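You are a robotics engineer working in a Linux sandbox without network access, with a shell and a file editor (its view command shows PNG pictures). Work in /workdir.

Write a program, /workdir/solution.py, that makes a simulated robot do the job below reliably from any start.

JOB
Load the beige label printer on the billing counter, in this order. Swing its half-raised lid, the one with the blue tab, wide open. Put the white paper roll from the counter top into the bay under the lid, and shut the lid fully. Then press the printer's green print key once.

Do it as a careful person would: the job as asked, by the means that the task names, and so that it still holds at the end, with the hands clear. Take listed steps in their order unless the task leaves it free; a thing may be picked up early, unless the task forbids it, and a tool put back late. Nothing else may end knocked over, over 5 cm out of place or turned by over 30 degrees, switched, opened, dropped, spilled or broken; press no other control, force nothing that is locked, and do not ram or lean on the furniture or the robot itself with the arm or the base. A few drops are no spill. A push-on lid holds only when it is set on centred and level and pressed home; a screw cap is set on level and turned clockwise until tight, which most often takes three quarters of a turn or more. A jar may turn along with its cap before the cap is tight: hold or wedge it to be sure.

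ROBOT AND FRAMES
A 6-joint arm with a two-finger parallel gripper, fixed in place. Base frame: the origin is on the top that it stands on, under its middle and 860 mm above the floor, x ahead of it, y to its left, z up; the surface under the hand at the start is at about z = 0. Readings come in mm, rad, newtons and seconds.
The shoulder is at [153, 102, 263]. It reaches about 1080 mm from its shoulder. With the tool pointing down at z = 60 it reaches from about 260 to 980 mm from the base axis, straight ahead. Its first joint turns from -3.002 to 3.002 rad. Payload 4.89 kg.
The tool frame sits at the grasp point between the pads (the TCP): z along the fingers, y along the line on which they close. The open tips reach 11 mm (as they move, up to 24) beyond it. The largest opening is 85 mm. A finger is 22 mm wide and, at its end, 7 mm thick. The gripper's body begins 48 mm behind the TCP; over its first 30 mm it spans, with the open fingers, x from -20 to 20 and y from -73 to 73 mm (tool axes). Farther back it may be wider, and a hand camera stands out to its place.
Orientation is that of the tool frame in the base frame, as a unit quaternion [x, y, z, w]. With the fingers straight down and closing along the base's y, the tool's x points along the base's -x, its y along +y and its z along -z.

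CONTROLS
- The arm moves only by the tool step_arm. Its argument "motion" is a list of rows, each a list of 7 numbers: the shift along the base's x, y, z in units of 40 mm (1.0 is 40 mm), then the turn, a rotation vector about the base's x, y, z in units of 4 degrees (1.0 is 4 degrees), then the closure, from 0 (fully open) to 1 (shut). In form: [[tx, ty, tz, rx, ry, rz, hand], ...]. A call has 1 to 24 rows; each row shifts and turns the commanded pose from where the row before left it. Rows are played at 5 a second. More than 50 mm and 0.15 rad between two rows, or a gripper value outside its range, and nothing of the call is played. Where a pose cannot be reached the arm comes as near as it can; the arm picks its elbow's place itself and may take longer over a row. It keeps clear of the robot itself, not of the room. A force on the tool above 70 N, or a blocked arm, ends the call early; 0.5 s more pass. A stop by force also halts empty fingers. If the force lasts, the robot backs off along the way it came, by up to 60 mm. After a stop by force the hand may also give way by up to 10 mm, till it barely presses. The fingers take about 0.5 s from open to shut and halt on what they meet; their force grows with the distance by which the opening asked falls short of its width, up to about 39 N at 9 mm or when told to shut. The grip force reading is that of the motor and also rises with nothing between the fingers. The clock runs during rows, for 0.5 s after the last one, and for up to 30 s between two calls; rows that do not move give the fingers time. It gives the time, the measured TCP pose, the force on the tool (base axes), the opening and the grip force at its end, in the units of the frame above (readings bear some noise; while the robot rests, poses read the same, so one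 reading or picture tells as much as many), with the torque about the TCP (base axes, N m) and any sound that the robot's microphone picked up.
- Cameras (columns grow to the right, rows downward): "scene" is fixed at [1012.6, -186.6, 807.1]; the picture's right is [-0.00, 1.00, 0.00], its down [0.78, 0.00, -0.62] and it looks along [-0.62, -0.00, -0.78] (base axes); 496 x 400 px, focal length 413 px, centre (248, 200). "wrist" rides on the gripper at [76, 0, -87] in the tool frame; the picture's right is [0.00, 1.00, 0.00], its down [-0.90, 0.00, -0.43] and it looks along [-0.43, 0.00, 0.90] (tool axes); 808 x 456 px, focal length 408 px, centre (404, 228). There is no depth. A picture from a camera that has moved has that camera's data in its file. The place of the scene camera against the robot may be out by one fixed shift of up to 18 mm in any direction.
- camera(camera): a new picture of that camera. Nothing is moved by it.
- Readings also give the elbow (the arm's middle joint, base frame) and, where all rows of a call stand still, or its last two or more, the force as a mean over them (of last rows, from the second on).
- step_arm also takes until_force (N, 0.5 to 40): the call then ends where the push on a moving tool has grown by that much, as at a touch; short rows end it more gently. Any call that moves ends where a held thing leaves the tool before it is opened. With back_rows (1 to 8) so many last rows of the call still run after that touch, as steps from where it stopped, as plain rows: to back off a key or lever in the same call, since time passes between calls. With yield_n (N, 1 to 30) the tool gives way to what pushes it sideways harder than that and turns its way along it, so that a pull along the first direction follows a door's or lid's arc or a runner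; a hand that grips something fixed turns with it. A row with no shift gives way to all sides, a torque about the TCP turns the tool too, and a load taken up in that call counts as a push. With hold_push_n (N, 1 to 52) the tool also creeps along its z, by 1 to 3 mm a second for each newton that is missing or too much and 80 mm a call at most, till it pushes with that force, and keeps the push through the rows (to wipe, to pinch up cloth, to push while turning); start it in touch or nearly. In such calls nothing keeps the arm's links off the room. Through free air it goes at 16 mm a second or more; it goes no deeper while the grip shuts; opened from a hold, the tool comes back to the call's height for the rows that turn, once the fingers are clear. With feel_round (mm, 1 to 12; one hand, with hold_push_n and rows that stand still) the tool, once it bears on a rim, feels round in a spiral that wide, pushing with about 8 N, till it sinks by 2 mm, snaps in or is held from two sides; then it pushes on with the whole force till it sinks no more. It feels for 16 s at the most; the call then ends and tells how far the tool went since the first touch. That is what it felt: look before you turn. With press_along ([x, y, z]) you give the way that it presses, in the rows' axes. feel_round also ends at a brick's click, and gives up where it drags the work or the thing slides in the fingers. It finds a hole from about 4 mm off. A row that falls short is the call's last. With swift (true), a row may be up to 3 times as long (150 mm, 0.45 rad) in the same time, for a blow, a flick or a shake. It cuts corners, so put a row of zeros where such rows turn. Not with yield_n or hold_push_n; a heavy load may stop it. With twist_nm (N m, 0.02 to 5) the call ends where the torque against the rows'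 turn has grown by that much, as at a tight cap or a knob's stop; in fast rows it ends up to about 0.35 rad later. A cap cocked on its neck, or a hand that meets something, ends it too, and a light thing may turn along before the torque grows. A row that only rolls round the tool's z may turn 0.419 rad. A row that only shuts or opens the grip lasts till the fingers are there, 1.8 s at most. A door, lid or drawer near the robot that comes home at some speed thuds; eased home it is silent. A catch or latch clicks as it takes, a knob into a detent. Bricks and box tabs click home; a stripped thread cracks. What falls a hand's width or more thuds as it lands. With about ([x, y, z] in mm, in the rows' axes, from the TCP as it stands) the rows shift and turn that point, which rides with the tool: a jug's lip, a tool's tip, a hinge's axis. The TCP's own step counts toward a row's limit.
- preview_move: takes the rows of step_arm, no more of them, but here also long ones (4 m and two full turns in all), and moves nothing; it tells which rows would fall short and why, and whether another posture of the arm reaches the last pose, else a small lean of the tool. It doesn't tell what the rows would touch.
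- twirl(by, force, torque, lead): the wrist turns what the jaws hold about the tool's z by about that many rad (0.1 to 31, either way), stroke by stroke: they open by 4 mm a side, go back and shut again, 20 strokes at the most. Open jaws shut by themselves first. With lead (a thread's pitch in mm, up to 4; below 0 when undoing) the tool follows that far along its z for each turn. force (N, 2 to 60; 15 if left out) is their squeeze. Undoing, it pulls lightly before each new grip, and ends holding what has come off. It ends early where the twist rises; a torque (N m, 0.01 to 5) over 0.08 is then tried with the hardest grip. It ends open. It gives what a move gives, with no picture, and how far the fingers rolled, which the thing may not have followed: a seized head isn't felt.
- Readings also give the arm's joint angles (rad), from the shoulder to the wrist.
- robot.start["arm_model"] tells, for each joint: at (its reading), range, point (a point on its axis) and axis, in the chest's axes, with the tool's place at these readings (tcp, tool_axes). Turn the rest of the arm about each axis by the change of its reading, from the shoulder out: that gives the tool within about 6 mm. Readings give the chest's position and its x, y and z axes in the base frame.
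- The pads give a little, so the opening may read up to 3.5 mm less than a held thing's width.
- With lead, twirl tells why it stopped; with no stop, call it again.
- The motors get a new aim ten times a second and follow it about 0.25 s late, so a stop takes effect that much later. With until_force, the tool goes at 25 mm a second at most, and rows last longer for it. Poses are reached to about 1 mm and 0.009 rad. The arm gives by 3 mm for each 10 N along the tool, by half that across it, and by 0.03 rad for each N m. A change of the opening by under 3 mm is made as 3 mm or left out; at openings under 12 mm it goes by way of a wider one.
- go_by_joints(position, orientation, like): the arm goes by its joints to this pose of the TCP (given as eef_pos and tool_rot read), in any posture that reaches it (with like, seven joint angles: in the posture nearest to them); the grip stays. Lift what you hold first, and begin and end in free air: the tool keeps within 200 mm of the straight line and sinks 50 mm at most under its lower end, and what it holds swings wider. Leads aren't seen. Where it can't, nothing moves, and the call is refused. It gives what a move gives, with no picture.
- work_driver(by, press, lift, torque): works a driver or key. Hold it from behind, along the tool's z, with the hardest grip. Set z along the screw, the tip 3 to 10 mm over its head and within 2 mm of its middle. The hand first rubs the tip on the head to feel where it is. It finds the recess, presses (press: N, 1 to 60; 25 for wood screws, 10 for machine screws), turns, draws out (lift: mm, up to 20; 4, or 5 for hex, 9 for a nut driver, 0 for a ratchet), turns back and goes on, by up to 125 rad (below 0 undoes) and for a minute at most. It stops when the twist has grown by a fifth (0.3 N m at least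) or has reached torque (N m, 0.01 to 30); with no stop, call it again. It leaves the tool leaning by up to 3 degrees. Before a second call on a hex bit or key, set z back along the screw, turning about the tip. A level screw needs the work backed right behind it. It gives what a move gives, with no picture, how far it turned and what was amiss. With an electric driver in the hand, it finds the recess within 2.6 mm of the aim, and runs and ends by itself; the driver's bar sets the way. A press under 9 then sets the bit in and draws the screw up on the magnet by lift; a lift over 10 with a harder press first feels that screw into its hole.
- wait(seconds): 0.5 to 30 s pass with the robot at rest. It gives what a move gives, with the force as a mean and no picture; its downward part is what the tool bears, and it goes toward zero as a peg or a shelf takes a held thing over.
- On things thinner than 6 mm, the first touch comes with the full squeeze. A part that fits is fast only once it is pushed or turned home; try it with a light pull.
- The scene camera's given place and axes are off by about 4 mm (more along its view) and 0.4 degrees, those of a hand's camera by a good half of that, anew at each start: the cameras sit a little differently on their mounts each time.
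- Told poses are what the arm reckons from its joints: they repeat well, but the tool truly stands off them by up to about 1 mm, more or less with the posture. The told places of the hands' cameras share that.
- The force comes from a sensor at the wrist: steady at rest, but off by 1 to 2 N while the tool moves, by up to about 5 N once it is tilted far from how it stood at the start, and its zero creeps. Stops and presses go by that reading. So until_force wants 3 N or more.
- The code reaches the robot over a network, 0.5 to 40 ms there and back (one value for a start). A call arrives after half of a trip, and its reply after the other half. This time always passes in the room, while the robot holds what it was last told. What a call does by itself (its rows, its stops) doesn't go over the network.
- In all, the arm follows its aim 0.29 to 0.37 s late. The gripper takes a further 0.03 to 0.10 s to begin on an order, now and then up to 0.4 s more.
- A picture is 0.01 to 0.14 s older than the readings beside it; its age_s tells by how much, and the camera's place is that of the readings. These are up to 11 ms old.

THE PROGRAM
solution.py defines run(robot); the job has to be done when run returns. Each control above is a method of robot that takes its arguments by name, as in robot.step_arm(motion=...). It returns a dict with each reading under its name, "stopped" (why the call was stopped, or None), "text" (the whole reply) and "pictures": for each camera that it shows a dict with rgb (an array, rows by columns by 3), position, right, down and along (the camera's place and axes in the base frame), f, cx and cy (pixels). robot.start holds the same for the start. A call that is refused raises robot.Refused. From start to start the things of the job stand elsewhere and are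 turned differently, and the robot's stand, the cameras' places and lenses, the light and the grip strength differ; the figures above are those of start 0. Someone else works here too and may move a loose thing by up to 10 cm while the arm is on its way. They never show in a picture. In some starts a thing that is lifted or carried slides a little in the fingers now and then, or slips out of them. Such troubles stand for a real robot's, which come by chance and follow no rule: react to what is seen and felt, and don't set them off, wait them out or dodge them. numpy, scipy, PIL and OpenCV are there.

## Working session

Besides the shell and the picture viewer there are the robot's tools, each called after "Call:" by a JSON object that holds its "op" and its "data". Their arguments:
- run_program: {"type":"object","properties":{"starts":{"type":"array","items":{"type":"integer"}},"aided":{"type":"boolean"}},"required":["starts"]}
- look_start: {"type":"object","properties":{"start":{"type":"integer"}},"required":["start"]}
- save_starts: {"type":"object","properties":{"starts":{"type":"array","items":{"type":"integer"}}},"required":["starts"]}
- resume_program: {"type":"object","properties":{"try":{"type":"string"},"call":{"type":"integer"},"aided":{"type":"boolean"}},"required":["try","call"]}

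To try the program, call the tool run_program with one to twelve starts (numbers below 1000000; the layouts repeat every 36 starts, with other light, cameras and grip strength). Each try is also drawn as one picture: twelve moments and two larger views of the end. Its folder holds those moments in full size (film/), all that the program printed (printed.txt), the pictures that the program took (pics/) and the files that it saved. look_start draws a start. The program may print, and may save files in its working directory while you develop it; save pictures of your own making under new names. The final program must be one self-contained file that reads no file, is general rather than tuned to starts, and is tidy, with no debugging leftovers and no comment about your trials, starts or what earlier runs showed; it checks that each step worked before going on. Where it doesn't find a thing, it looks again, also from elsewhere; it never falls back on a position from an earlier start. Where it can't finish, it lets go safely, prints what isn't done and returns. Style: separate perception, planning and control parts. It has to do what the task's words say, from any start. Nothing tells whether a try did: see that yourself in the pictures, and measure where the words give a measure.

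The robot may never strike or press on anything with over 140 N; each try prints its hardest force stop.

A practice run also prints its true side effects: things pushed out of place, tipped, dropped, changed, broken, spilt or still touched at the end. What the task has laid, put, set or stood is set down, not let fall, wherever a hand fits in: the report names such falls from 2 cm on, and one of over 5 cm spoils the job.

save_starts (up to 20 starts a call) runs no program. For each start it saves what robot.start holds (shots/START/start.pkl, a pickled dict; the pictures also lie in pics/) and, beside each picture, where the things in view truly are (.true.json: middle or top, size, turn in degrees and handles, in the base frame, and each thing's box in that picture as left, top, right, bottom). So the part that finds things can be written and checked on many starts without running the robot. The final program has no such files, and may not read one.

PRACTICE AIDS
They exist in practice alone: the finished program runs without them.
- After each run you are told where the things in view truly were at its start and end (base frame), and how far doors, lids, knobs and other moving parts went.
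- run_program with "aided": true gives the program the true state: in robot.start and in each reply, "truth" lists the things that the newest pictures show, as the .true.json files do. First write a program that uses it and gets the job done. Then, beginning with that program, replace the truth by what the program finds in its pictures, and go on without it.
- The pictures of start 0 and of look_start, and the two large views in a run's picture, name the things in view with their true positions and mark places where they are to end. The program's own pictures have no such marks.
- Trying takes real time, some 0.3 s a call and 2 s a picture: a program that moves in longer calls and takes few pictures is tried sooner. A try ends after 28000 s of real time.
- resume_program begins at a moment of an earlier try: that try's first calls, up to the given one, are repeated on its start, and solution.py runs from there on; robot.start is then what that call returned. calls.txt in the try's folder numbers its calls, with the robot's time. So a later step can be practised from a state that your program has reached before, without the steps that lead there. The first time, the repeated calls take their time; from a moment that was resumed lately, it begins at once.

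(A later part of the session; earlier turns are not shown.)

Call:
{"op": "resume_program", "data": {"try": "011_start1", "call": 53, "aided": true}}

```text
start 1: the program ran to its end; ended at 331 s after 122 calls; force stops 1, the hardest at 70 N; side effects: none; picture: runs/015_start1/film.png
truly, at the start (base frame, mm): label printer lid middle [420.0, -356.0, 126.0], turned to 30.0 degrees (shut 0.0, open 100.0); thermal paper roll middle [740.0, 49.0, 29.0], turned 14.0 degrees; label printer roll bay top [420.0, -350.0, 8.0], turned 180.0 degrees; note checker plug middle [80.0, -538.0, 150.0], turned -180.0 degrees; label printer plug middle [390.0, -538.0, 150.0], turned -180.0 degrees; note checker middle [80.0, -360.0, 65.0], turned -180.0 degrees; note checker cord middle [82.0, -502.0, 37.0]; label printer cord middle [392.0, -494.0, 35.0]
truly, at the end (base frame, mm): label printer lid middle [419.0, -349.0, 92.0], turned to -0.0 degrees (shut 0.0, open 100.0); label printer print key middle [450.0, -255.0, 85.0], slid to -0.0 (shut 0.0, open 3.0); label printer middle [420.0, -265.0, 43.0], turned 179.0 degrees; card reader pay key middle [640.0, -185.0, 38.0], slid to -0.0 (shut 0.0, open 3.0); card reader middle [660.0, -265.0, 48.0], turned 180.0 degrees; label printer cord middle [392.0, -495.0, 35.0]; label printer plug middle [390.0, -538.0, 150.0], turned -180.0 degrees; voucher card middle [650.0, -20.0, 1.0], turned -172.0 degrees; card reader cord middle [664.0, -478.0, 30.0]; banknote middle [180.0, -80.0, 0.0], its own corners [[250.0, -48.0, 0.0], [110.0, -48.0, 0.0], [110.0, -112.0, 0.0], [250.0, -112.0, 0.0]], 100% lying open; card reader plug middle [660.0, -538.0, 150.0], turned -180.0 degrees; note checker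 middle [80.0, -360.0, 65.0], turned -180.0 degrees
truly, parts that move: label printer lid turns from 0 (shut) to 100 (open) degrees: 30 at the start, -0 to 30 on the way, -0 at the end; label printer print key slides from 0 (shut) to 3 (open) mm: -0 at the start, -0 to 3 on the way, -0 at the end; card reader pay key slides from 0 (shut) to 3 (open) mm: -0 at the start, -0 to -0 on the way, -0 at the end
0 0 [ 419. -416.   -1.] 3+0S k0.3 z6 F4 | 1+0 k3.0 z-0 F0 | 3+0 k1.4 z5 F15 | 4+0 k2.0 z5 F14 | 2+0 k3.0 z-0 F1
20 0 [ 419. -416.   -1.] 1+0 k3.0 z-1 F1 | 1+0 k3.0 z-1 F0 | 1+0 k2.7 z-0 F0 | 1+0 k2.7 z-0 F0 | 1+0 k2.2 z-0 F0
45 0 [ 419. -416.   -1.] 1+0 k2.1 z0 F0 | 1+0 k3.0 z0 F0 | 1+0 k2.6 z0 F1 | 1+0 k2.8 z0 F0 | 1+0 k2.4 z0 F-0
0 10 [ 419. -416.   -1.] 1+0 k3.0 z0 F-0 | 1+0 k3.0 z-1 F-1 | 1+0 k3.0 z-0 F-1 | 1+0 k3.0 z-0 F0 | 1+0 k3.0 z-0 F-0
20 8 [ 419. -416.   -1.] 1+0 k3.0 z1 F0 | 1+0 k1.9 z-0 F0 | 1+0 k2.7 z0 F-0 | 1+0 k3.0 z-1 F-0 | 1+0 k2.9 z0 F-0
0 -10 [ 419. -416.   -1.] 1+0 k3.0 z0 F0 | 1+0 k3.0 z0 F1 | 3+0 k3.0 z4 F12 | 1+0 k3.0 z0 F1 | 3+0 k3.0 z3 F13
20 -10 [ 419. -416.   -1.] 1+0 k3.0 z-0 F0 | 1+0 k3.0 z1 F1 | 1+0 k3.0 z-0 F1 | 1+0 k3.0 z0 F0 | 1+0 k3.0 z-0 F-0
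90 0 [ 419. -417.   -1.] 1+0 k2.6 z0 F-0 | 2+0 k1.7 z1 F2 | 1+0 k3.0 z0 F3 | 1+0 k2.8 z0 F0 | 1+0 k2.2 z0 F2
```

```bash
cd /workdir && ls && cat build.sh && wc -l src/*.py && cat src/a_head.py src/b_things.py
```

```text
__pycache__
build.sh
dev
pics
runs
shots
solution.py
src
start0
#!/bin/bash
cd /workdir; cat src/[a-f]_*.py "$@" > solution.py; python -m py_compile solution.py && wc -l solution.py
   38 src/a_head.py
  184 src/b_things.py
  257 src/c_perception.py
  171 src/d_planning.py
   92 src/e_control.py
  257 src/f_job.py
  999 total
"""Load the label printer: open the lid, set the paper roll in, shut the lid, press the print key.

Lengths are in mm and angles in degrees. The printer's own frame has its origin on the counter under
the middle of the lid's hinge, u along the hinge, v toward the printer's front and z up.
"""
import itertools
from collections import namedtuple

import cv2
import numpy as np
from scipy.spatial.transform import Rotation

UP = np.array([0.0, 0.0, 1.0])


def unit(vectors):
    return vectors / np.maximum(np.linalg.norm(vectors, axis=-1, keepdims=True), 1e-9)


def about_x(degrees):
    c, s = np.cos(np.radians(degrees)), np.sin(np.radians(degrees))
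    return np.array([[1.0, 0.0, 0.0], [0.0, c, -s], [0.0, s, c]])


def about_z(degrees):
    c, s = np.cos(np.radians(degrees)), np.sin(np.radians(degrees))
    return np.array([[c, -s, 0.0], [s, c, 0.0], [0.0, 0.0, 1.0]])


def wrap(degrees):
    return (degrees + 180.0) % 360.0 - 180.0


def circle(count):
    angles = np.linspace(0.0, 2.0 * np.pi, count, endpoint=False)
    return np.column_stack([np.cos(angles), np.sin(angles)])


# ======================================================================================================
# The shapes of the things
# ======================================================================================================

PALE, GREEN, BLUE, WHITE = range(4)  # colour features of a picture

Box = namedtuple("Box", "low high colour on_lid")
Outline = namedtuple("Outline", "handles pixels normals colours")

HINGE_HEIGHT = 92.0
BODY_HEIGHT = 85.0
BAY_MIDDLE = np.array([0.0, 64.0, 8.0])
BAY_HALF_WIDTH = 57.0
LID_HALF_THICKNESS = 4.0
LID_HALF_RAISED = 30.0
LID_WIDE_OPEN = 100.0
KEY_MIDDLE = np.array([30.0, 162.0, 90.0])
KEY_FRONT = 166.0
KEY_TRAVEL = 3.0
TAB_MIDDLE = np.array([0.0, 120.0, 15.0])  # in the lid's frame
TRAY_HEIGHT = 12.0

FITTINGS = [
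    Box((-50, 184, 0), (50, 304, TRAY_HEIGHT), PALE, False),  # tray
    Box((18, 158.5, BODY_HEIGHT), (42, KEY_FRONT, 92), GREEN, False),  # print key
    Box((-63, 1, -3.5), (63, 127, 3.5), PALE, True),  # lid
    Box((-20, 115, 3.5), (20, 125, 24), BLUE, True),  # tab
]
SOLID_PRINTER = FITTINGS + [Box((-65, -1, 0), (65, 184, BODY_HEIGHT), PALE, False)]
HOLLOW_PRINTER = FITTINGS + [
    Box((-65, -1, 0), (65, 129, BAY_MIDDLE[2]), PALE, False),
    Box((-65, 121, 0), (65, 184, BODY_HEIGHT), PALE, False),
    Box((-65, -1, 0), (65, 7, BODY_HEIGHT), PALE, False),
    Box((-65, -1, 0), (-57, 129, BODY_HEIGHT), PALE, False),
    Box((57, -1, 0), (65, 129, BODY_HEIGHT), PALE, False),
]

ROLL_RADIUS = 28.0
ROLL_LENGTH = 57.0
CORE_RADIUS = 6.0


def sample_box_edges(boxes):
    """Points along all edges of the boxes, with their directions and the number of their box."""
    samples = []
    for number, box in enumerate(boxes):
        spacing = 7.0 if box.colour == PALE else 2.5
        corners = np.array(list(itertools.product(*zip(box.low, box.high))), float)
        for a, b in itertools.combinations(corners, 2):
            if np.count_nonzero(a - b) == 1:
                count = max(1, int(np.linalg.norm(b - a) / spacing) - 1)
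                samples += [(a + (b - a) * (k + 1) / (count + 1), unit(b - a), number) for k in range(count)]
    return tuple(np.array(column) for column in zip(*samples))


class Printer:
    """The printer at a place: params are the hinge's x and y, the turn about z and the lid's angle."""

    EDGE_POINTS, EDGE_WAYS, EDGE_BOXES = sample_box_edges(SOLID_PRINTER)
    COLOURS = np.array([box.colour for box in SOLID_PRINTER] + [-1])  # box -1 is the background
    ON_LID = np.array([box.on_lid for box in SOLID_PRINTER])[EDGE_BOXES]

    def __init__(self, params):
        self.params = np.array(params, float)
        x, y, self.yaw, self.lid = self.params
        self.origin = np.array([x, y, 0.0])
        self.axes = about_z(self.yaw)
        self.front = self.axes[:, 1]

    def with_params(self, params):
        return Printer(params)

    def with_lid(self, angle):
        return Printer([*self.params[:3], angle])

    def frame(self, on_lid):
        if on_lid:
            return self.origin + HINGE_HEIGHT * UP, self.axes @ about_x(self.lid)
        return self.origin, self.axes

    def to_base(self, points, on_lid=False):
        origin, axes = self.frame(on_lid)
        return origin + np.asarray(points, float) @ axes.T

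    def to_own(self, points, on_lid=False):
        origin, axes = self.frame(on_lid)
        return (np.asarray(points, float) - origin) @ axes

    def holds(self, roll):
        """Whether the roll is down in the bay."""
        offset = self.to_own(roll.bottom) - BAY_MIDDLE
        return bool(np.abs(offset[:2]).max() < BAY_HALF_WIDTH - ROLL_RADIUS / 2 and offset[2] < ROLL_RADIUS)

    def cast(self, eye, rays, boxes):
        """For each unit ray, the number of the first box that it meets (or -1) and the distance."""
        first, distance = np.full(len(rays), -1), np.full(len(rays), np.inf)
        for number, box in enumerate(boxes):
            start, ways = self.to_own(eye, box.on_lid), rays @ self.frame(box.on_lid)[1] + 1e-12
            to_low, to_high = (box.low - start) / ways, (box.high - start) / ways
            enter, leave = np.minimum(to_low, to_high).max(1), np.maximum(to_low, to_high).min(1)
            met = (enter > 0) & (enter <= leave) & (enter < distance)
            first[met], distance[met] = number, enter[met]
        return first, distance

    def hides(self, eye, points, boxes=HOLLOW_PRINTER):
        return self.cast(eye, unit(points - eye), boxes)[1] < np.linalg.norm(points - eye, axis=1) - 1.5

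    def level_under(self, point):
        """The height of the surface on which a thing at this place would rest: the printer or the counter."""
        above = np.array([*point[:2], 500.0])
        return max(0.0, above[2] - self.cast(above, -UP[None], HOLLOW_PRINTER)[1][0])

    def clearance(self, points):
        """The least distance of the points from the printer, below 0 if one is inside."""
        least = np.inf
        for box in HOLLOW_PRINTER:
            own = self.to_own(points, box.on_lid)
            beyond = np.maximum(box.low - own, own - box.high)
            distance = np.linalg.norm(np.maximum(beyond, 0), axis=1) + np.minimum(beyond.max(1), 0)
            least = min(least, distance.min())
        return least

    def place(self, handles, shift=0.0):
        points = self.EDGE_POINTS[handles] + shift * self.EDGE_WAYS[handles]
        return np.where(self.ON_LID[handles, None], self.to_base(points, True), self.to_base(points))

    def outline(self, view):
        """The visible edges at which one colour borders another, with outward normals."""
        handles = np.arange(len(self.EDGE_POINTS))
        points = self.place(handles)
        handles = handles[view.sees(points) & ~self.hides(view.eye, points, SOLID_PRINTER)]
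        pixels, boxes = view.project(self.place(handles)), self.EDGE_BOXES[handles]
        normals = unit(view.project(self.place(handles, 1.0)) - pixels)[:, ::-1] * (1, -1)
        ahead = self.cast(view.eye, view.rays(pixels + 0.3 * normals), SOLID_PRINTER)[0]
        behind = self.cast(view.eye, view.rays(pixels - 0.3 * normals), SOLID_PRINTER)[0]
        normals[ahead == boxes] *= -1
        beyond, colours = np.where(ahead == boxes, behind, ahead), self.COLOURS[boxes]
        keep = ((ahead == boxes) != (behind == boxes)) & ((colours != PALE) | (beyond == -1))
        return Outline(handles[keep], pixels[keep], normals[keep], colours[keep])


class Roll:
    """The paper roll, upright or lying: params are its middle and the heading of a lying one's axis."""

    BOTTOM_RIM, TOP_RIM = (np.column_stack([ROLL_RADIUS * circle(36), np.full(36, side * ROLL_LENGTH / 2)])
                           for side in (-1, 1))
    LOOP_POINTS = 60

    def __init__(self, params, upright, printer):
        self.params = np.array(params, float)
        self.middle, self.heading = self.params[:3], self.params[3]
        self.bottom, self.top = (self.middle + side * ROLL_LENGTH / 2 * UP for side in (-1, 1))
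        self.upright, self.printer = upright, printer
        self.axes = np.eye(3) if upright else about_z(self.heading + 90) @ about_x(90)

    def with_params(self, params):
        return Roll(params, self.upright, self.printer)

    def place(self, handles):
        return self.middle + handles @ self.axes.T

    def loop(self, view, rims):
        """Points spread evenly round the rims as the picture shows them, and their outward normals."""
        pixels = view.project(self.place(rims))
        order = cv2.convexHull(pixels.astype(np.float32), returnPoints=False)[:, 0]
        corners, pixels = rims[order], pixels[order]
        sides = np.roll(pixels, -1, axis=0) - pixels
        ends = np.concatenate([[0.0], np.cumsum(np.linalg.norm(sides, axis=1))])
        spots = np.interp(np.linspace(0, ends[-1], self.LOOP_POINTS, endpoint=False), ends, np.arange(len(ends)))
        side = spots.astype(int)
        handles = corners[side] + (spots - side)[:, None] * (np.roll(corners, -1, axis=0) - corners)[side]
        return handles, unit(sides[side])[:, ::-1] * (1, -1)

    def outline(self, view):
        """The silhouette and an upright roll's top rim, as far as the printer does not hide them."""
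        loops = [self.loop(view, np.vstack([self.BOTTOM_RIM, self.TOP_RIM]))]
        if self.upright:
            loops.append(self.loop(view, self.TOP_RIM))
        handles, normals = (np.vstack(column) for column in zip(*loops))
        points = self.place(handles)
        keep = view.sees(points) & ~self.printer.hides(view.eye, points + 6.0 * UP)
        return Outline(handles[keep], view.project(points[keep]), normals[keep], np.full(keep.sum(), WHITE))
```

```bash
cd /workdir && cat src/d_planning.py src/e_control.py
```

```text
# ======================================================================================================
# Planning
# ======================================================================================================

Pose = namedtuple("Pose", "position axes")
Grasp = namedtuple("Grasp", "pose gap yaw pitch hold")  # hold: the TCP's height over the roll's bottom
Carry = namedtuple("Carry", "lift across lower")
LidPush = namedtuple("LidPush", "gap approach swing finish")
KeyPress = namedtuple("KeyPress", "approach touch")

FINGERS_DOWN = np.array([[0.0, 1.0, 0.0], [1.0, 0.0, 0.0], [0.0, 0.0, -1.0]])
WIDEST_GAP = 85.0
RELEASE_GAP = ROLL_LENGTH + 6.0
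FINGER_HALF_WIDTH = 11.0
FINGERTIP_THICKNESS = 7.0

TRAVEL_HEIGHT = 280.0  # of the TCP: above the open lid
CARRY_HEIGHT = 112.0  # of the roll's bottom: above the print key
HOVER_HEIGHT = 45.0  # above the grasp
LOOKOUT = np.array([450.0, 0.0, 400.0])
LEAST_CLEARANCE = 2.5


def tool_axes(yaw, pitch=0.0):
    """Fingers down with the hand camera toward +y, the wrist leaning that way by pitch, all turned by yaw."""
    return about_z(yaw) @ about_x(-pitch) @ FINGERS_DOWN


def yaw_of(axes):
    return np.degrees(np.arctan2(axes[1, 1], axes[0, 1]))


def outward_yaw(point):
    """The yaw at which the hand camera is on the side away from the robot's base."""
    return np.degrees(np.arctan2(point[1], point[0])) - 90.0


def shifted(pose, shift):
    return Pose(pose.position + shift, pose.axes)


def raised_to(pose, height):
    return shifted(pose, max(0.0, height - pose.position[2]) * UP)


def tip_length(gap):
    return np.interp(gap, (0.0, 58.0, WIDEST_GAP), (24.0, 19.5, 11.0))


def tips_at(point, axes, gap):
    return Pose(point - tip_length(gap) * axes[:, 2], axes)


def hand_points(pose, gap):
    """Points on the outside of the fingers, the gripper's body and the hand camera."""
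    tip = tip_length(gap)
    depths = np.linspace(-78.0, tip, 20)
    knots = (-78.0, -48.0, tip - 51.0, tip)
    half_x = np.interp(depths, knots, (20.0, 20.0, 13.0, FINGER_HALF_WIDTH))
    half_y = np.interp(depths, knots, (65.0, gap / 2 + 31.0, gap / 2 + 31.0, gap / 2 + FINGERTIP_THICKNESS))
    points = [np.column_stack([x * half_x, y * half_y, depths]) for x in (-1, 0, 1) for y in (-1, 1)]
    points.append(list(itertools.product((-65.0, -30.0, 54.0, 76.0, 98.0), (-25.0, 0.0, 25.0), (-107.0, -70.0))))
    return pose.position + np.vstack(points) @ pose.axes.T


def crossings(start, goal):
    """Straight paths between two poses, the wrist turning the short way round or, to spare its limit, the long."""
    short = wrap(yaw_of(goal.axes) - yaw_of(start.axes))
    for turn in (short, short - np.copysign(360.0, short)):
        yield [Pose(start.position + share * (goal.position - start.position), about_z(share * turn) @ start.axes)
               for share in (1 / 3, 2 / 3)] + [goal]


def routes(start, goal):
    """Paths through free air: up, across and down."""
    if np.linalg.norm(goal.position - start.position) < 60.0 and np.allclose(goal.axes, start.axes, atol=0.1):
        yield [goal]
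    up = raised_to(start, TRAVEL_HEIGHT)
    for crossing in crossings(up, raised_to(goal, TRAVEL_HEIGHT)):
        yield [up] + crossing + [goal]


def views_of_printer(printer, yaw=0.0, forward=150.0):
    """Poses from which the hand camera shows the printer."""
    for across, pitch in ((0, 0), (40, 0), (-40, 0), (0, 15)):
        yield Pose(printer.to_base((across, forward, 330.0)), tool_axes(printer.yaw + yaw, pitch))


def views_from_above(place, printer):
    """Poses from which the hand camera looks down on a roll at this place."""
    position = place + 190.0 * UP
    for yaw, pitch in ((printer.yaw, 0), (outward_yaw(place), 0), (outward_yaw(place), 12), (outward_yaw(place), -15)):
        yield Pose(position, tool_axes(yaw, pitch))


def lid_openings(printer):
    """Ways to reach under the lid with shut fingers and swing it up to its stop."""
    for last_pitch, across in itertools.product((20.0, 35.0), (0.0, 35.0, -35.0)):
        def under(angle, along, below):
            pitch = np.interp(angle, (LID_HALF_RAISED, LID_WIDE_OPEN), (50.0, last_pitch))
            point = printer.with_lid(angle).to_base((across, along, -below), on_lid=True)
            return tips_at(point, tool_axes(printer.yaw, pitch), 0.0)

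        swing = [under(angle, 112.0, 15.0) for angle in np.linspace(printer.lid, LID_WIDE_OPEN - 4.0, 8)]
        yield LidPush(0.0, under(printer.lid, 160.0, 27.0), [under(printer.lid, 112.0, 27.0)] + swing,
                      under(LID_WIDE_OPEN + 1.0, 112.0, 15.0))


def lid_closings(printer):
    """Ways to reach behind the lid, astride its tab or beside it, and swing it down."""
    for pitch, (across, gap) in itertools.product((0.0, 15.0, 30.0), ((0.0, 60.0), (44.0, 0.0), (-44.0, 0.0))):
        axes = tool_axes(printer.yaw, pitch)

        def upon(angle):
            point = printer.with_lid(angle).to_base((across, 108.0, LID_HALF_THICKNESS), on_lid=True)
            return tips_at(point - FINGER_HALF_WIDTH * axes[:, 0], axes, gap)

        swing = [upon(angle) for angle in np.linspace(printer.lid + 11.0 + pitch / 6, 4.0, 11)]
        yield LidPush(gap, shifted(swing[0], -55.0 * axes[:, 2]), swing, upon(-4.0))


def lid_lift(pose, gap):
    """How far the fingertips' front edge is above the top of a shut lid."""
    edge = pose.position + tip_length(gap) * pose.axes[:, 2] + FINGER_HALF_WIDTH * pose.axes[:, 0]
    return edge[2] - HINGE_HEIGHT - LID_HALF_THICKNESS


def key_presses(printer):
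    """Ways to set the shut fingertips on the printer's top in front of the key, their flat side toward it."""
    spot = printer.to_base((KEY_MIDDLE[0], KEY_FRONT + FINGER_HALF_WIDTH + 4.5, BODY_HEIGHT))
    for yaw in (0.0, 180.0):
        touching = tips_at(spot, tool_axes(printer.yaw + yaw), 0.0)
        yield KeyPress(shifted(touching, 20.0 * UP), shifted(touching, -7.0 * UP))


def grasps(roll, printer, view):
    """Ways to take the roll that keep clear of the printer; first those with nothing else near the fingers."""
    if roll.upright:
        holds = [(yaw, hold, cost) for yaw in printer.yaw + np.arange(-180, 180, 15)
                 for hold, cost in ((51.0, 0.0), (64.0, 20.0))]
    else:
        holds = [(roll.heading + turn, hold, cost) for turn in (0, 180) for hold, cost in ((49.0, 0.0), (62.0, 20.0))]
        holds += [(roll.heading + turn, 42.0, 30.0) for turn in (90, 270)]
    beside = np.array(list(itertools.product((-11.0, 0.0, 11.0), (-56.0, -47.0, -38.0, 38.0, 47.0, 56.0), (16.0,))))
    ranked = []
    for (yaw, hold, cost), gap, pitch in itertools.product(holds, (WIDEST_GAP, 70.0), (0.0, 12.0, 22.0)):
        if pitch and abs(wrap(yaw - outward_yaw(roll.middle))) > 90.0:
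            continue
        pose = Pose(roll.bottom + hold * UP, tool_axes(yaw, pitch))
        hand = np.vstack([hand_points(pose, gap), hand_points(pose, 2 * ROLL_RADIUS)])
        clearance = printer.clearance(np.vstack([hand + rise * UP for rise in (0.0, 40.0, 80.0)]))
        if clearance >= LEAST_CLEARANCE:
            cost += 60.0 * clutter(view, pose.position + beside @ tool_axes(yaw).T) + max(0.0, 12.0 - clearance)
            cost += abs(abs(wrap(yaw - printer.yaw)) - 45.0) / 20.0 + pitch / 2.0 + (WIDEST_GAP - gap) / 3.0
            ranked.append((cost, Grasp(pose, gap, yaw, pitch, hold)))
    return [grasp for _, grasp in sorted(ranked, key=lambda pair: pair[0])]


def carries(grasp, printer):
    """Ways from a grasp to the bay's floor. The fingers fit into the bay only along its diagonals."""
    bottom = grasp.pose.position[2] - grasp.hold
    lift = raised_to(grasp.pose, max(CARRY_HEIGHT, bottom + 25.0) + grasp.hold)
    floor = printer.to_base(BAY_MIDDLE) + grasp.hold * UP
    for yaw in sorted((printer.yaw + 45.0, printer.yaw - 45.0), key=lambda yaw: abs(wrap(yaw - grasp.yaw))):
        lean = (BODY_HEIGHT - floor[2]) * np.tan(np.radians(grasp.pitch)) * about_z(yaw)[:, 1]
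        lower = Pose(floor - lean, tool_axes(yaw, grasp.pitch))
        over = raised_to(lower, lift.position[2])
        for crossing in crossings(lift, shifted(over, 60.0 * printer.front)):
            yield Carry(lift, crossing + [over], lower)


# ======================================================================================================
# Control
# ======================================================================================================

SHIFT_UNIT = 40.0
TURN_UNIT = 4.0
ROWS_PER_CALL = 24
TURN_PER_ROW = 7.0
ARRIVAL_TOLERANCE = 5.0


class Unfinished(Exception):
    """The job cannot be taken further."""


class Arm:
    """The robot, driven along paths of poses."""

    def __init__(self, robot):
        self.robot = robot
        self.reading = robot.start
        self.closure = float(np.clip(1.0 - self.gap / WIDEST_GAP, 0.0, 1.0))
        self.clicks = 0

    @property
    def pose(self):
        return Pose(np.array(self.reading["eef_pos"], float), Rotation.from_quat(self.reading["tool_rot"]).as_matrix())

    @property
    def gap(self):
        return self.reading["finger_gap"]

    def rows(self, path, step, turn_step):
        rows = []
        for start, goal in zip([self.pose] + path, path):
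            shift = goal.position - start.position
            turn = Rotation.from_matrix(goal.axes @ start.axes.T).as_rotvec(degrees=True)
            count = int(max(1, np.ceil(np.linalg.norm(shift) / step), np.ceil(np.linalg.norm(turn) / turn_step)))
            rows += [[*(shift / count / SHIFT_UNIT).tolist(), *(turn / count / TURN_UNIT).tolist(), self.closure]] * count
        return rows

    def play(self, rows, **stops):
        """Play rows to their end, unless something stops them; tells whether they all ran."""
        for first in range(0, len(rows), ROWS_PER_CALL):
            self.reading = self.robot.step_arm(motion=rows[first:first + ROWS_PER_CALL], **stops)
            self.clicks += str(self.reading.get("heard") or "").count("click")
            if self.reading["stopped"]:
                return False
        return True

    def reaches(self, path):
        return "fall short" not in self.robot.preview_move(motion=self.rows(path, np.inf, np.inf))["text"]

    def route(self, goal, onward=()):
        """A path through free air to a pose from which the onward poses are in reach as well, or None."""
        return next((path for path in routes(self.pose, goal) if self.reaches(path + list(onward))), None)

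    def move(self, path, step=40.0):
        """Follow a path and settle; tells whether the tool got to its end."""
        ran = self.play(self.rows(path + path[-1:], step, TURN_PER_ROW))
        return ran and np.linalg.norm(self.pose.position - path[-1].position) < ARRIVAL_TOLERANCE

    def feel(self, path, force, step=10.0):
        """Follow a path slowly till the tool meets a force; tells whether it got to the end without."""
        return self.play(self.rows(path, step, TURN_PER_ROW), until_force=force)

    def shift(self, shift):
        return self.move([shifted(self.pose, shift)], step=20.0)

    def nudge(self, shift):
        self.play([[*(shift / SHIFT_UNIT).tolist(), 0.0, 0.0, 0.0, self.closure]])

    def travel(self, goals):
        """Go to the first of these poses that is in reach; tells whether there was one."""
        path = next(filter(None, map(self.route, goals)), None)
        if path and not self.move(path):
            raise Unfinished("the arm was held up on its way")
        return path is not None

    def set_gap(self, gap):
        closure = 1.0 - gap / WIDEST_GAP
        if abs(closure - self.closure) > 0.01:
            self.closure = closure
            self.nudge(np.zeros(3))

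    def wait(self, seconds):
        self.reading = self.robot.wait(seconds=seconds)

    def picture(self, camera):
        return self.robot.camera(camera=camera)["pictures"][camera]
```

```bash
cd /workdir && cat src/f_job.py; cat dev/xk.py dev/x5p.py dev/x5.py dev/log.py
```

```text
# ======================================================================================================
# The job
# ======================================================================================================

TRIES = 3
ROLL_TRIES = 10
KEY_STEP = 0.7


class Job:
    def __init__(self, robot):
        self.arm = Arm(robot)
        self.printer = None
        self.camera_offset = np.zeros(3)  # of the hand camera from its told place, in the tool's axes

    # Looking ------------------------------------------------------------------------------------------

    def look(self):
        return View(self.arm.picture("wrist"), self.arm.pose.axes @ self.camera_offset)

    def look_from(self, poses):
        """The hand camera's view, with the fingers out of the way, from the first of these poses in reach."""
        if not self.arm.travel(poses):
            return None
        self.arm.set_gap(WIDEST_GAP)
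        return self.look()

    def views_around(self):
        """Views for a search: from where the arm is, then all round from high above the counter."""
        yield View(self.arm.picture("scene"))
        yield self.look()
        for yaw in (90.0, 0.0, -90.0, 180.0):
            view = self.look_from([Pose(LOOKOUT, tool_axes(yaw))])
            if view:
                yield view
                yield View(self.arm.picture("scene"))

    def printer_guesses(self, lid):
        if self.printer:
            yield self.printer.with_lid(lid)
        for view in self.views_around():
            sighting = find_printer(view, lid)
            if sighting.quality >= PRINTER_GLIMPSED:
                yield sighting.thing

    def watch_printer(self, lid, yaw=0.0, forward=150.0):
        """Measure the printer's place and its lid's angle from above; gives the view."""
        for guess in self.printer_guesses(lid):
            view = self.look_from(views_of_printer(guess, yaw, forward))
            sighting = track_printer(view, guess) if view else Sighting(None, 0.0)
            if sighting.quality >= PRINTER_SEEN:
                self.printer = sighting.thing
                return view
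        raise Unfinished("the printer is not to be seen")

    def locate_printer(self):
        """Look at the printer from opposite sides: half of the difference is the hand camera's own error."""
        bays = []
        for yaw in (90.0, -90.0):
            self.watch_printer(LID_HALF_RAISED, yaw, forward=120.0)
            bays.append(self.printer.to_base(BAY_MIDDLE))
        error = (bays[1] - bays[0]) / 2
        if np.linalg.norm(error) < 8.0:
            self.camera_offset = -error @ self.arm.pose.axes
        self.watch_printer(self.printer.lid)

    def roll_places(self, expected):
        if expected is not None:
            yield expected
        for view in self.views_around():
            for roll, _ in find_rolls(view, self.printer, count=8):
                if self.printer.to_own(roll.middle)[1] > -ROLL_LENGTH:  # not in the wall behind the printer
                    yield roll.middle

    def find_roll(self, expected):
        """The roll as seen from right above it, and that view. It is None if it is only known to be in the bay."""
        for place in self.roll_places(expected):
            for _ in range(TRIES):
                view = self.look_from(views_from_above(place, self.printer))
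                if not view:
                    break
                roll, quality = best_of(find_rolls(view, self.printer, place, 180.0))
                if quality < ROLL_SEEN and self.bay_shows_paper(view):
                    return None, view
                if not roll:
                    break
                moved, place = np.linalg.norm(roll.middle - place), roll.middle
                if moved < 40.0:
                    if quality >= ROLL_SEEN:
                        return roll, view
                    break
        raise Unfinished("the paper roll is not to be seen")

    def bay_shows_paper(self, view):
        overhead = np.linalg.norm((self.arm.pose.position - self.printer.to_base(BAY_MIDDLE))[:2]) < 100.0
        return overhead and bay_is_loaded(view, self.printer)

    # The lid ------------------------------------------------------------------------------------------

    def push_lid(self, pushes, swing_force, finish_force):
        """Make the first push that is in reach; tells whether it swung freely and ended against something."""
        for push in pushes:
            route = self.arm.route(push.approach, push.swing + [push.finish])
            if route:
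                self.arm.set_gap(push.gap)
                return (self.arm.move(route) and self.arm.feel(push.swing, swing_force)
                        and not self.arm.feel([push.finish], finish_force, step=1.2))
        raise Unfinished("the lid is out of reach")

    def open_lid(self):
        for _ in range(TRIES):
            self.push_lid(lid_openings(self.printer), swing_force=6.0, finish_force=3.0)
            self.arm.shift(25.0 * self.printer.front + 10.0 * UP)
            self.watch_printer(LID_WIDE_OPEN)
            if self.printer.lid > LID_WIDE_OPEN - 9.0:
                return
        raise Unfinished("the lid does not stay wide open")

    def shut_lid(self):
        for _ in range(TRIES):
            touched = self.push_lid(lid_closings(self.printer), swing_force=8.0, finish_force=6.0)
            seated = touched and abs(lid_lift(self.arm.pose, self.arm.gap)) < 3.5
            self.watch_printer(0.0, forward=200.0)
            if seated and self.printer.lid < 6.0:
                return
        raise Unfinished("the lid does not shut")

    # The roll -----------------------------------------------------------------------------------------

    def holding_roll(self):
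        return self.arm.closure == 1.0 and 2 * ROLL_RADIUS - 6.0 < self.arm.gap < ROLL_LENGTH + 3.0

    def plan_transfer(self, roll, view):
        """The best grasp from which the bay is in reach, with the way to it and the way on; or None."""
        for grasp in grasps(roll, self.printer, view):
            route = self.arm.route(shifted(grasp.pose, HOVER_HEIGHT * UP), [grasp.pose])
            for carry in carries(grasp, self.printer) if route else ():
                if self.arm.reaches(route + [grasp.pose, carry.lift] + carry.across + [carry.lower]):
                    return route, grasp, carry
        return None

    def take_roll(self, roll, route, grasp):
        """Grip the roll if a last close look shows it still there; tells whether the fingers hold it."""
        if not self.arm.move(route):
            return False
        close = best_of(find_rolls(self.look(), self.printer, roll.middle, 40.0, count=2)).thing
        if not close or np.linalg.norm((close.middle - roll.middle)[:2]) > 7.0:
            return False
        self.arm.set_gap(grasp.gap)
        if not self.arm.feel([grasp.pose], 5.0):
            return False
        self.arm.set_gap(0.0)
        if not self.holding_roll():
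            self.arm.set_gap(grasp.gap)
        return self.holding_roll()

    def set_down(self, pose):
        """Lower the roll till it bears on something, and let go if that is at about the height of the pose."""
        bears = not self.arm.feel([shifted(pose, -6.0 * UP)], 4.0) and self.holding_roll()
        if bears and self.arm.pose.position[2] < pose.position[2] + 16.0:
            self.arm.set_gap(RELEASE_GAP)
            return True
        return False

    def put_back(self, grasp, carry):
        """Return the roll to the free spot from which it was taken."""
        up = raised_to(self.arm.pose, carry.lift.position[2])
        path = next((path for path in crossings(up, carry.lift) if self.arm.reaches([up] + path)), None)
        if path:
            self.arm.move([up] + path, step=30.0)
        self.let_go()

    def let_go(self):
        """Set down whatever is held right below the hand, and open the fingers."""
        if self.holding_roll():
            self.arm.feel([shifted(self.arm.pose, (ROLL_RADIUS - self.arm.pose.position[2]) * UP)], 4.0)
            self.arm.set_gap(RELEASE_GAP)

    def load_roll(self):
        expected = None
        for _ in range(ROLL_TRIES):
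            roll, view = self.find_roll(expected)
            transfer = roll and self.plan_transfer(roll, view)
            if not transfer:
                if roll and not self.printer.holds(roll):
                    raise Unfinished("there is no way to grip the paper roll")
                print("The roll lies in the bay with no room for the fingers around it; it stays as it is.")
            else:
                route, grasp, carry = transfer
                expected = roll.middle
                if not self.take_roll(roll, route, grasp):
                    continue
                if not (self.arm.move([carry.lift], step=20.0) and self.arm.move(carry.across, step=30.0)
                        and self.set_down(carry.lower)):
                    self.arm.wait(1.0)
                    if self.holding_roll():
                        self.put_back(grasp, carry)
                        self.watch_printer(self.printer.lid)
                    else:
                        print("The roll slipped out of the fingers; looking for it again.")
                        expected = np.array([*self.arm.pose.position[:2], ROLL_LENGTH / 2])
                    continue
            if bay_is_loaded(self.watch_printer(self.printer.lid), self.printer):
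                return
            expected = self.printer.to_base(BAY_MIDDLE) + ROLL_LENGTH / 2 * UP
        raise Unfinished("the paper roll could not be set into the bay")

    # The key ------------------------------------------------------------------------------------------

    def slide_key(self):
        """Feel for the printer's top, then edge against the key till it clicks; tells whether it did."""
        for press in key_presses(self.printer):
            route = self.arm.route(press.approach, [press.touch])
            if route:
                break
        else:
            raise Unfinished("the print key is out of reach")
        self.arm.set_gap(0.0)
        if not self.arm.move(route) or self.arm.feel([press.touch], 4.0, step=2.0):
            return False
        if abs(self.arm.pose.position[2] - tip_length(0.0) - BODY_HEIGHT) > 3.5:
            return False
        before, deepest = self.arm.clicks, KEY_FRONT + FINGER_HALF_WIDTH - KEY_TRAVEL - 3.0
        self.arm.nudge(2.5 * UP)
        self.arm.nudge(-2.0 * self.printer.front)
        for _ in range(30):
            clicked = self.arm.clicks > before
            self.arm.nudge(-KEY_STEP * self.printer.front)
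            if clicked or self.printer.to_own(self.arm.pose.position)[1] < deepest:
                break
        self.arm.shift(8.0 * self.printer.front)
        return self.arm.clicks > before

    def press_key(self):
        for _ in range(TRIES):
            clicked = self.slide_key()
            if label_shows(self.watch_printer(0.0, forward=220.0), self.printer):
                return
            if clicked:
                raise Unfinished("the key clicked, but no label shows on the tray")
        raise Unfinished("the print key does not go in")


def run(robot):
    job = Job(robot)
    steps = [("find the printer", job.locate_printer), ("open the lid", job.open_lid),
             ("put the roll into the bay", job.load_roll), ("shut the lid", job.shut_lid),
             ("press the print key", job.press_key)]
    for number, (_, step) in enumerate(steps):
        try:
            step()
        except (Unfinished, robot.Refused) as reason:
            print(f"Stopped, as {reason}. Not done: {', '.join(name for name, _ in steps[number:])}.")
            job.let_go()
            job.arm.move([raised_to(job.arm.pose, TRAVEL_HEIGHT)])
            return
    print("Done: the roll is in the printer, the lid is shut and a label has been printed.")


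class K:
    def __init__(s,robot,P,off):
        s.a=Arm(robot); s.P=P; s.off=np.array(off,float); s.a.picture('wrist')
    def key(s):
        t=s.a.reading.get('truth') or []
        t=t.get('things',t) if isinstance(t,dict) else t
        return [x.get('now') for x in t if x['name']=='label printer print key']
    def at(s,p,yaw,pitch=0): return tips_at(s.P.to_base(p),tool_axes(s.P.yaw+yaw,pitch),0.0)
    def lab(s):
        v=View(s.a.picture('scene'),s.off)
        w=lambda us: np.median(v.sample(WHITE,v.project(s.P.to_base([(u,y,12) for u in us for y in (235,245,255,265)]))))
        return bool(w((-10,0,10))-w((-41,41))>0.3)
    def show(s,tag): a=s.a; print(tag,a.reading['time'],s.P.to_own(a.pose.position)[1:].round(1),a.reading['wrist_force'],s.key(),a.reading.get('heard') or '',s.lab())
    def ready(s,yaw,rise,first=3):
        a=s.a; a.set_gap(0.0); a.move([s.at((30,181.5,110),yaw)]); a.feel([s.at((30,181.5,78),yaw)],4.0,step=2.0); a.nudge(rise*UP); a.nudge(-first*s.P.front)
CASES=[(0,0),(20,0),(45,0),(0,10),(20,8),(0,-10),(20,-10),(90,0)]; REPS=5; RISE=2.0
def run(robot):
    k=K(robot,Printer([420,-414,0,0]),[-17,17,0]); a=k.a; a.set_gap(0.0); rng=np.random.default_rng(1)
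    corners=np.array([(x,y,24.0) for x in(-11,11) for y in(-7,7)])
    def printer():
        t=a.reading['truth']; t=t.get('things',t) if isinstance(t,dict) else t
        l=[x for x in t if x['name']=='label printer lid'][0]
        return Printer([l['pivot'][0],l['pivot'][1],np.degrees(np.arctan2(l['axis'][1],l['axis'][0])),0])
    for yaw,pitch in CASES:
        out=[]
        for rep in range(REPS):
            P=printer(); R=tool_axes(P.yaw+yaw,pitch); c=corners@R.T@P.axes
            lead=c[np.argmin(c[:,1]+1e-3*c[:,2])]; ul=c[c[:,1]<lead[1]+0.5,0].mean()
            tcp=P.to_base((30-ul,166+4.5-lead[1],85+RISE-c[:,2].min())); p=Pose(tcp,R)
            a.move([shifted(p,12*UP),p] if rep else [raised_to(a.pose,135),shifted(p,12*UP),p],step=15)
            c0=a.clicks; z0=a.pose.position[2]
            ok=a.play(a.rows([shifted(p,-(4.5+rng.uniform(3.0,4.5))*P.front)],1.0,7)); kk=k.key(); F=a.reading['wrist_force']; dz=a.pose.position[2]-z0; c1=a.clicks-c0
            ok2=a.play(a.rows([shifted(a.pose,9*P.front)],1.5,7))
            out.append(f"{c1}+{a.clicks-c0-c1}{'' if ok else 'S'}{'' if ok2 else 'B'} k{kk[0] if kk else '?'} z{dz:.0f} F{F[2]:.0f}")
        print(yaw,pitch,P.params[:3].round(),' | '.join(out))


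# ---- development logging (not part of the final program)
_run = run
class _Spy:
    def __init__(s, r): s.r=r; s.start=r.start; s.Refused=r.Refused; s.f=open('log.txt','w'); s.n=0
    def w(s,*a): print(*a,file=s.f,flush=True)
    def step_arm(s,motion,**k):
        o=s.r.step_arm(motion=motion,**k); s.rep('step',len(motion),k,o); return o
    def wait(s,**k):
        o=s.r.wait(**k); s.rep('wait',0,k,o); return o
    def rep(s,what,n,k,o):
        import inspect
        who='<'.join(f.function for f in inspect.stack(0)[3:7] if f.function not in('run','play','<module>'))
        extra=[l for l in o['text'].split('\n') if 'reach' in l]
        s.w(o['time'],who,n,k or '',o['eef_pos'],'F',o['wrist_force'],'gap',o['finger_gap'],'q7',o['joint angles'][6],(o['stopped'] or '')[:60],o.get('heard') or '',extra or '')
    def preview_move(s,motion):
        o=s.r.preview_move(motion=motion); s.w('   preview',len(motion),o['text'][:130].replace('\n',' ')); return o
    def camera(s,camera):
        s.n+=1; s.w('   picture',s.n,camera); return s.r.camera(camera=camera)
def run(robot):
    spy=_Spy(robot); g=globals()
    def wrapf(name,fmt):
        f=g[name]
        def h(*a,**k):
            r=f(*a,**k); spy.w('   ',name,fmt(r)); return r
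        g[name]=h
    sg=lambda s: (None if s.thing is None else (getattr(s.thing,'upright',''),s.thing.params.round(1).tolist()),round(float(s.quality),2))
    wrapf('track_printer',sg); wrapf('find_rolls',lambda L:[sg(s) for s in L]); wrapf('bay_is_loaded',str); wrapf('label_shows',str); wrapf('lid_lift',str)
    wrapf('grasps',lambda L:(len(L),[(round(x.yaw),x.pitch,x.gap,x.hold) for x in L[:3]]))
    _run(spy)
```

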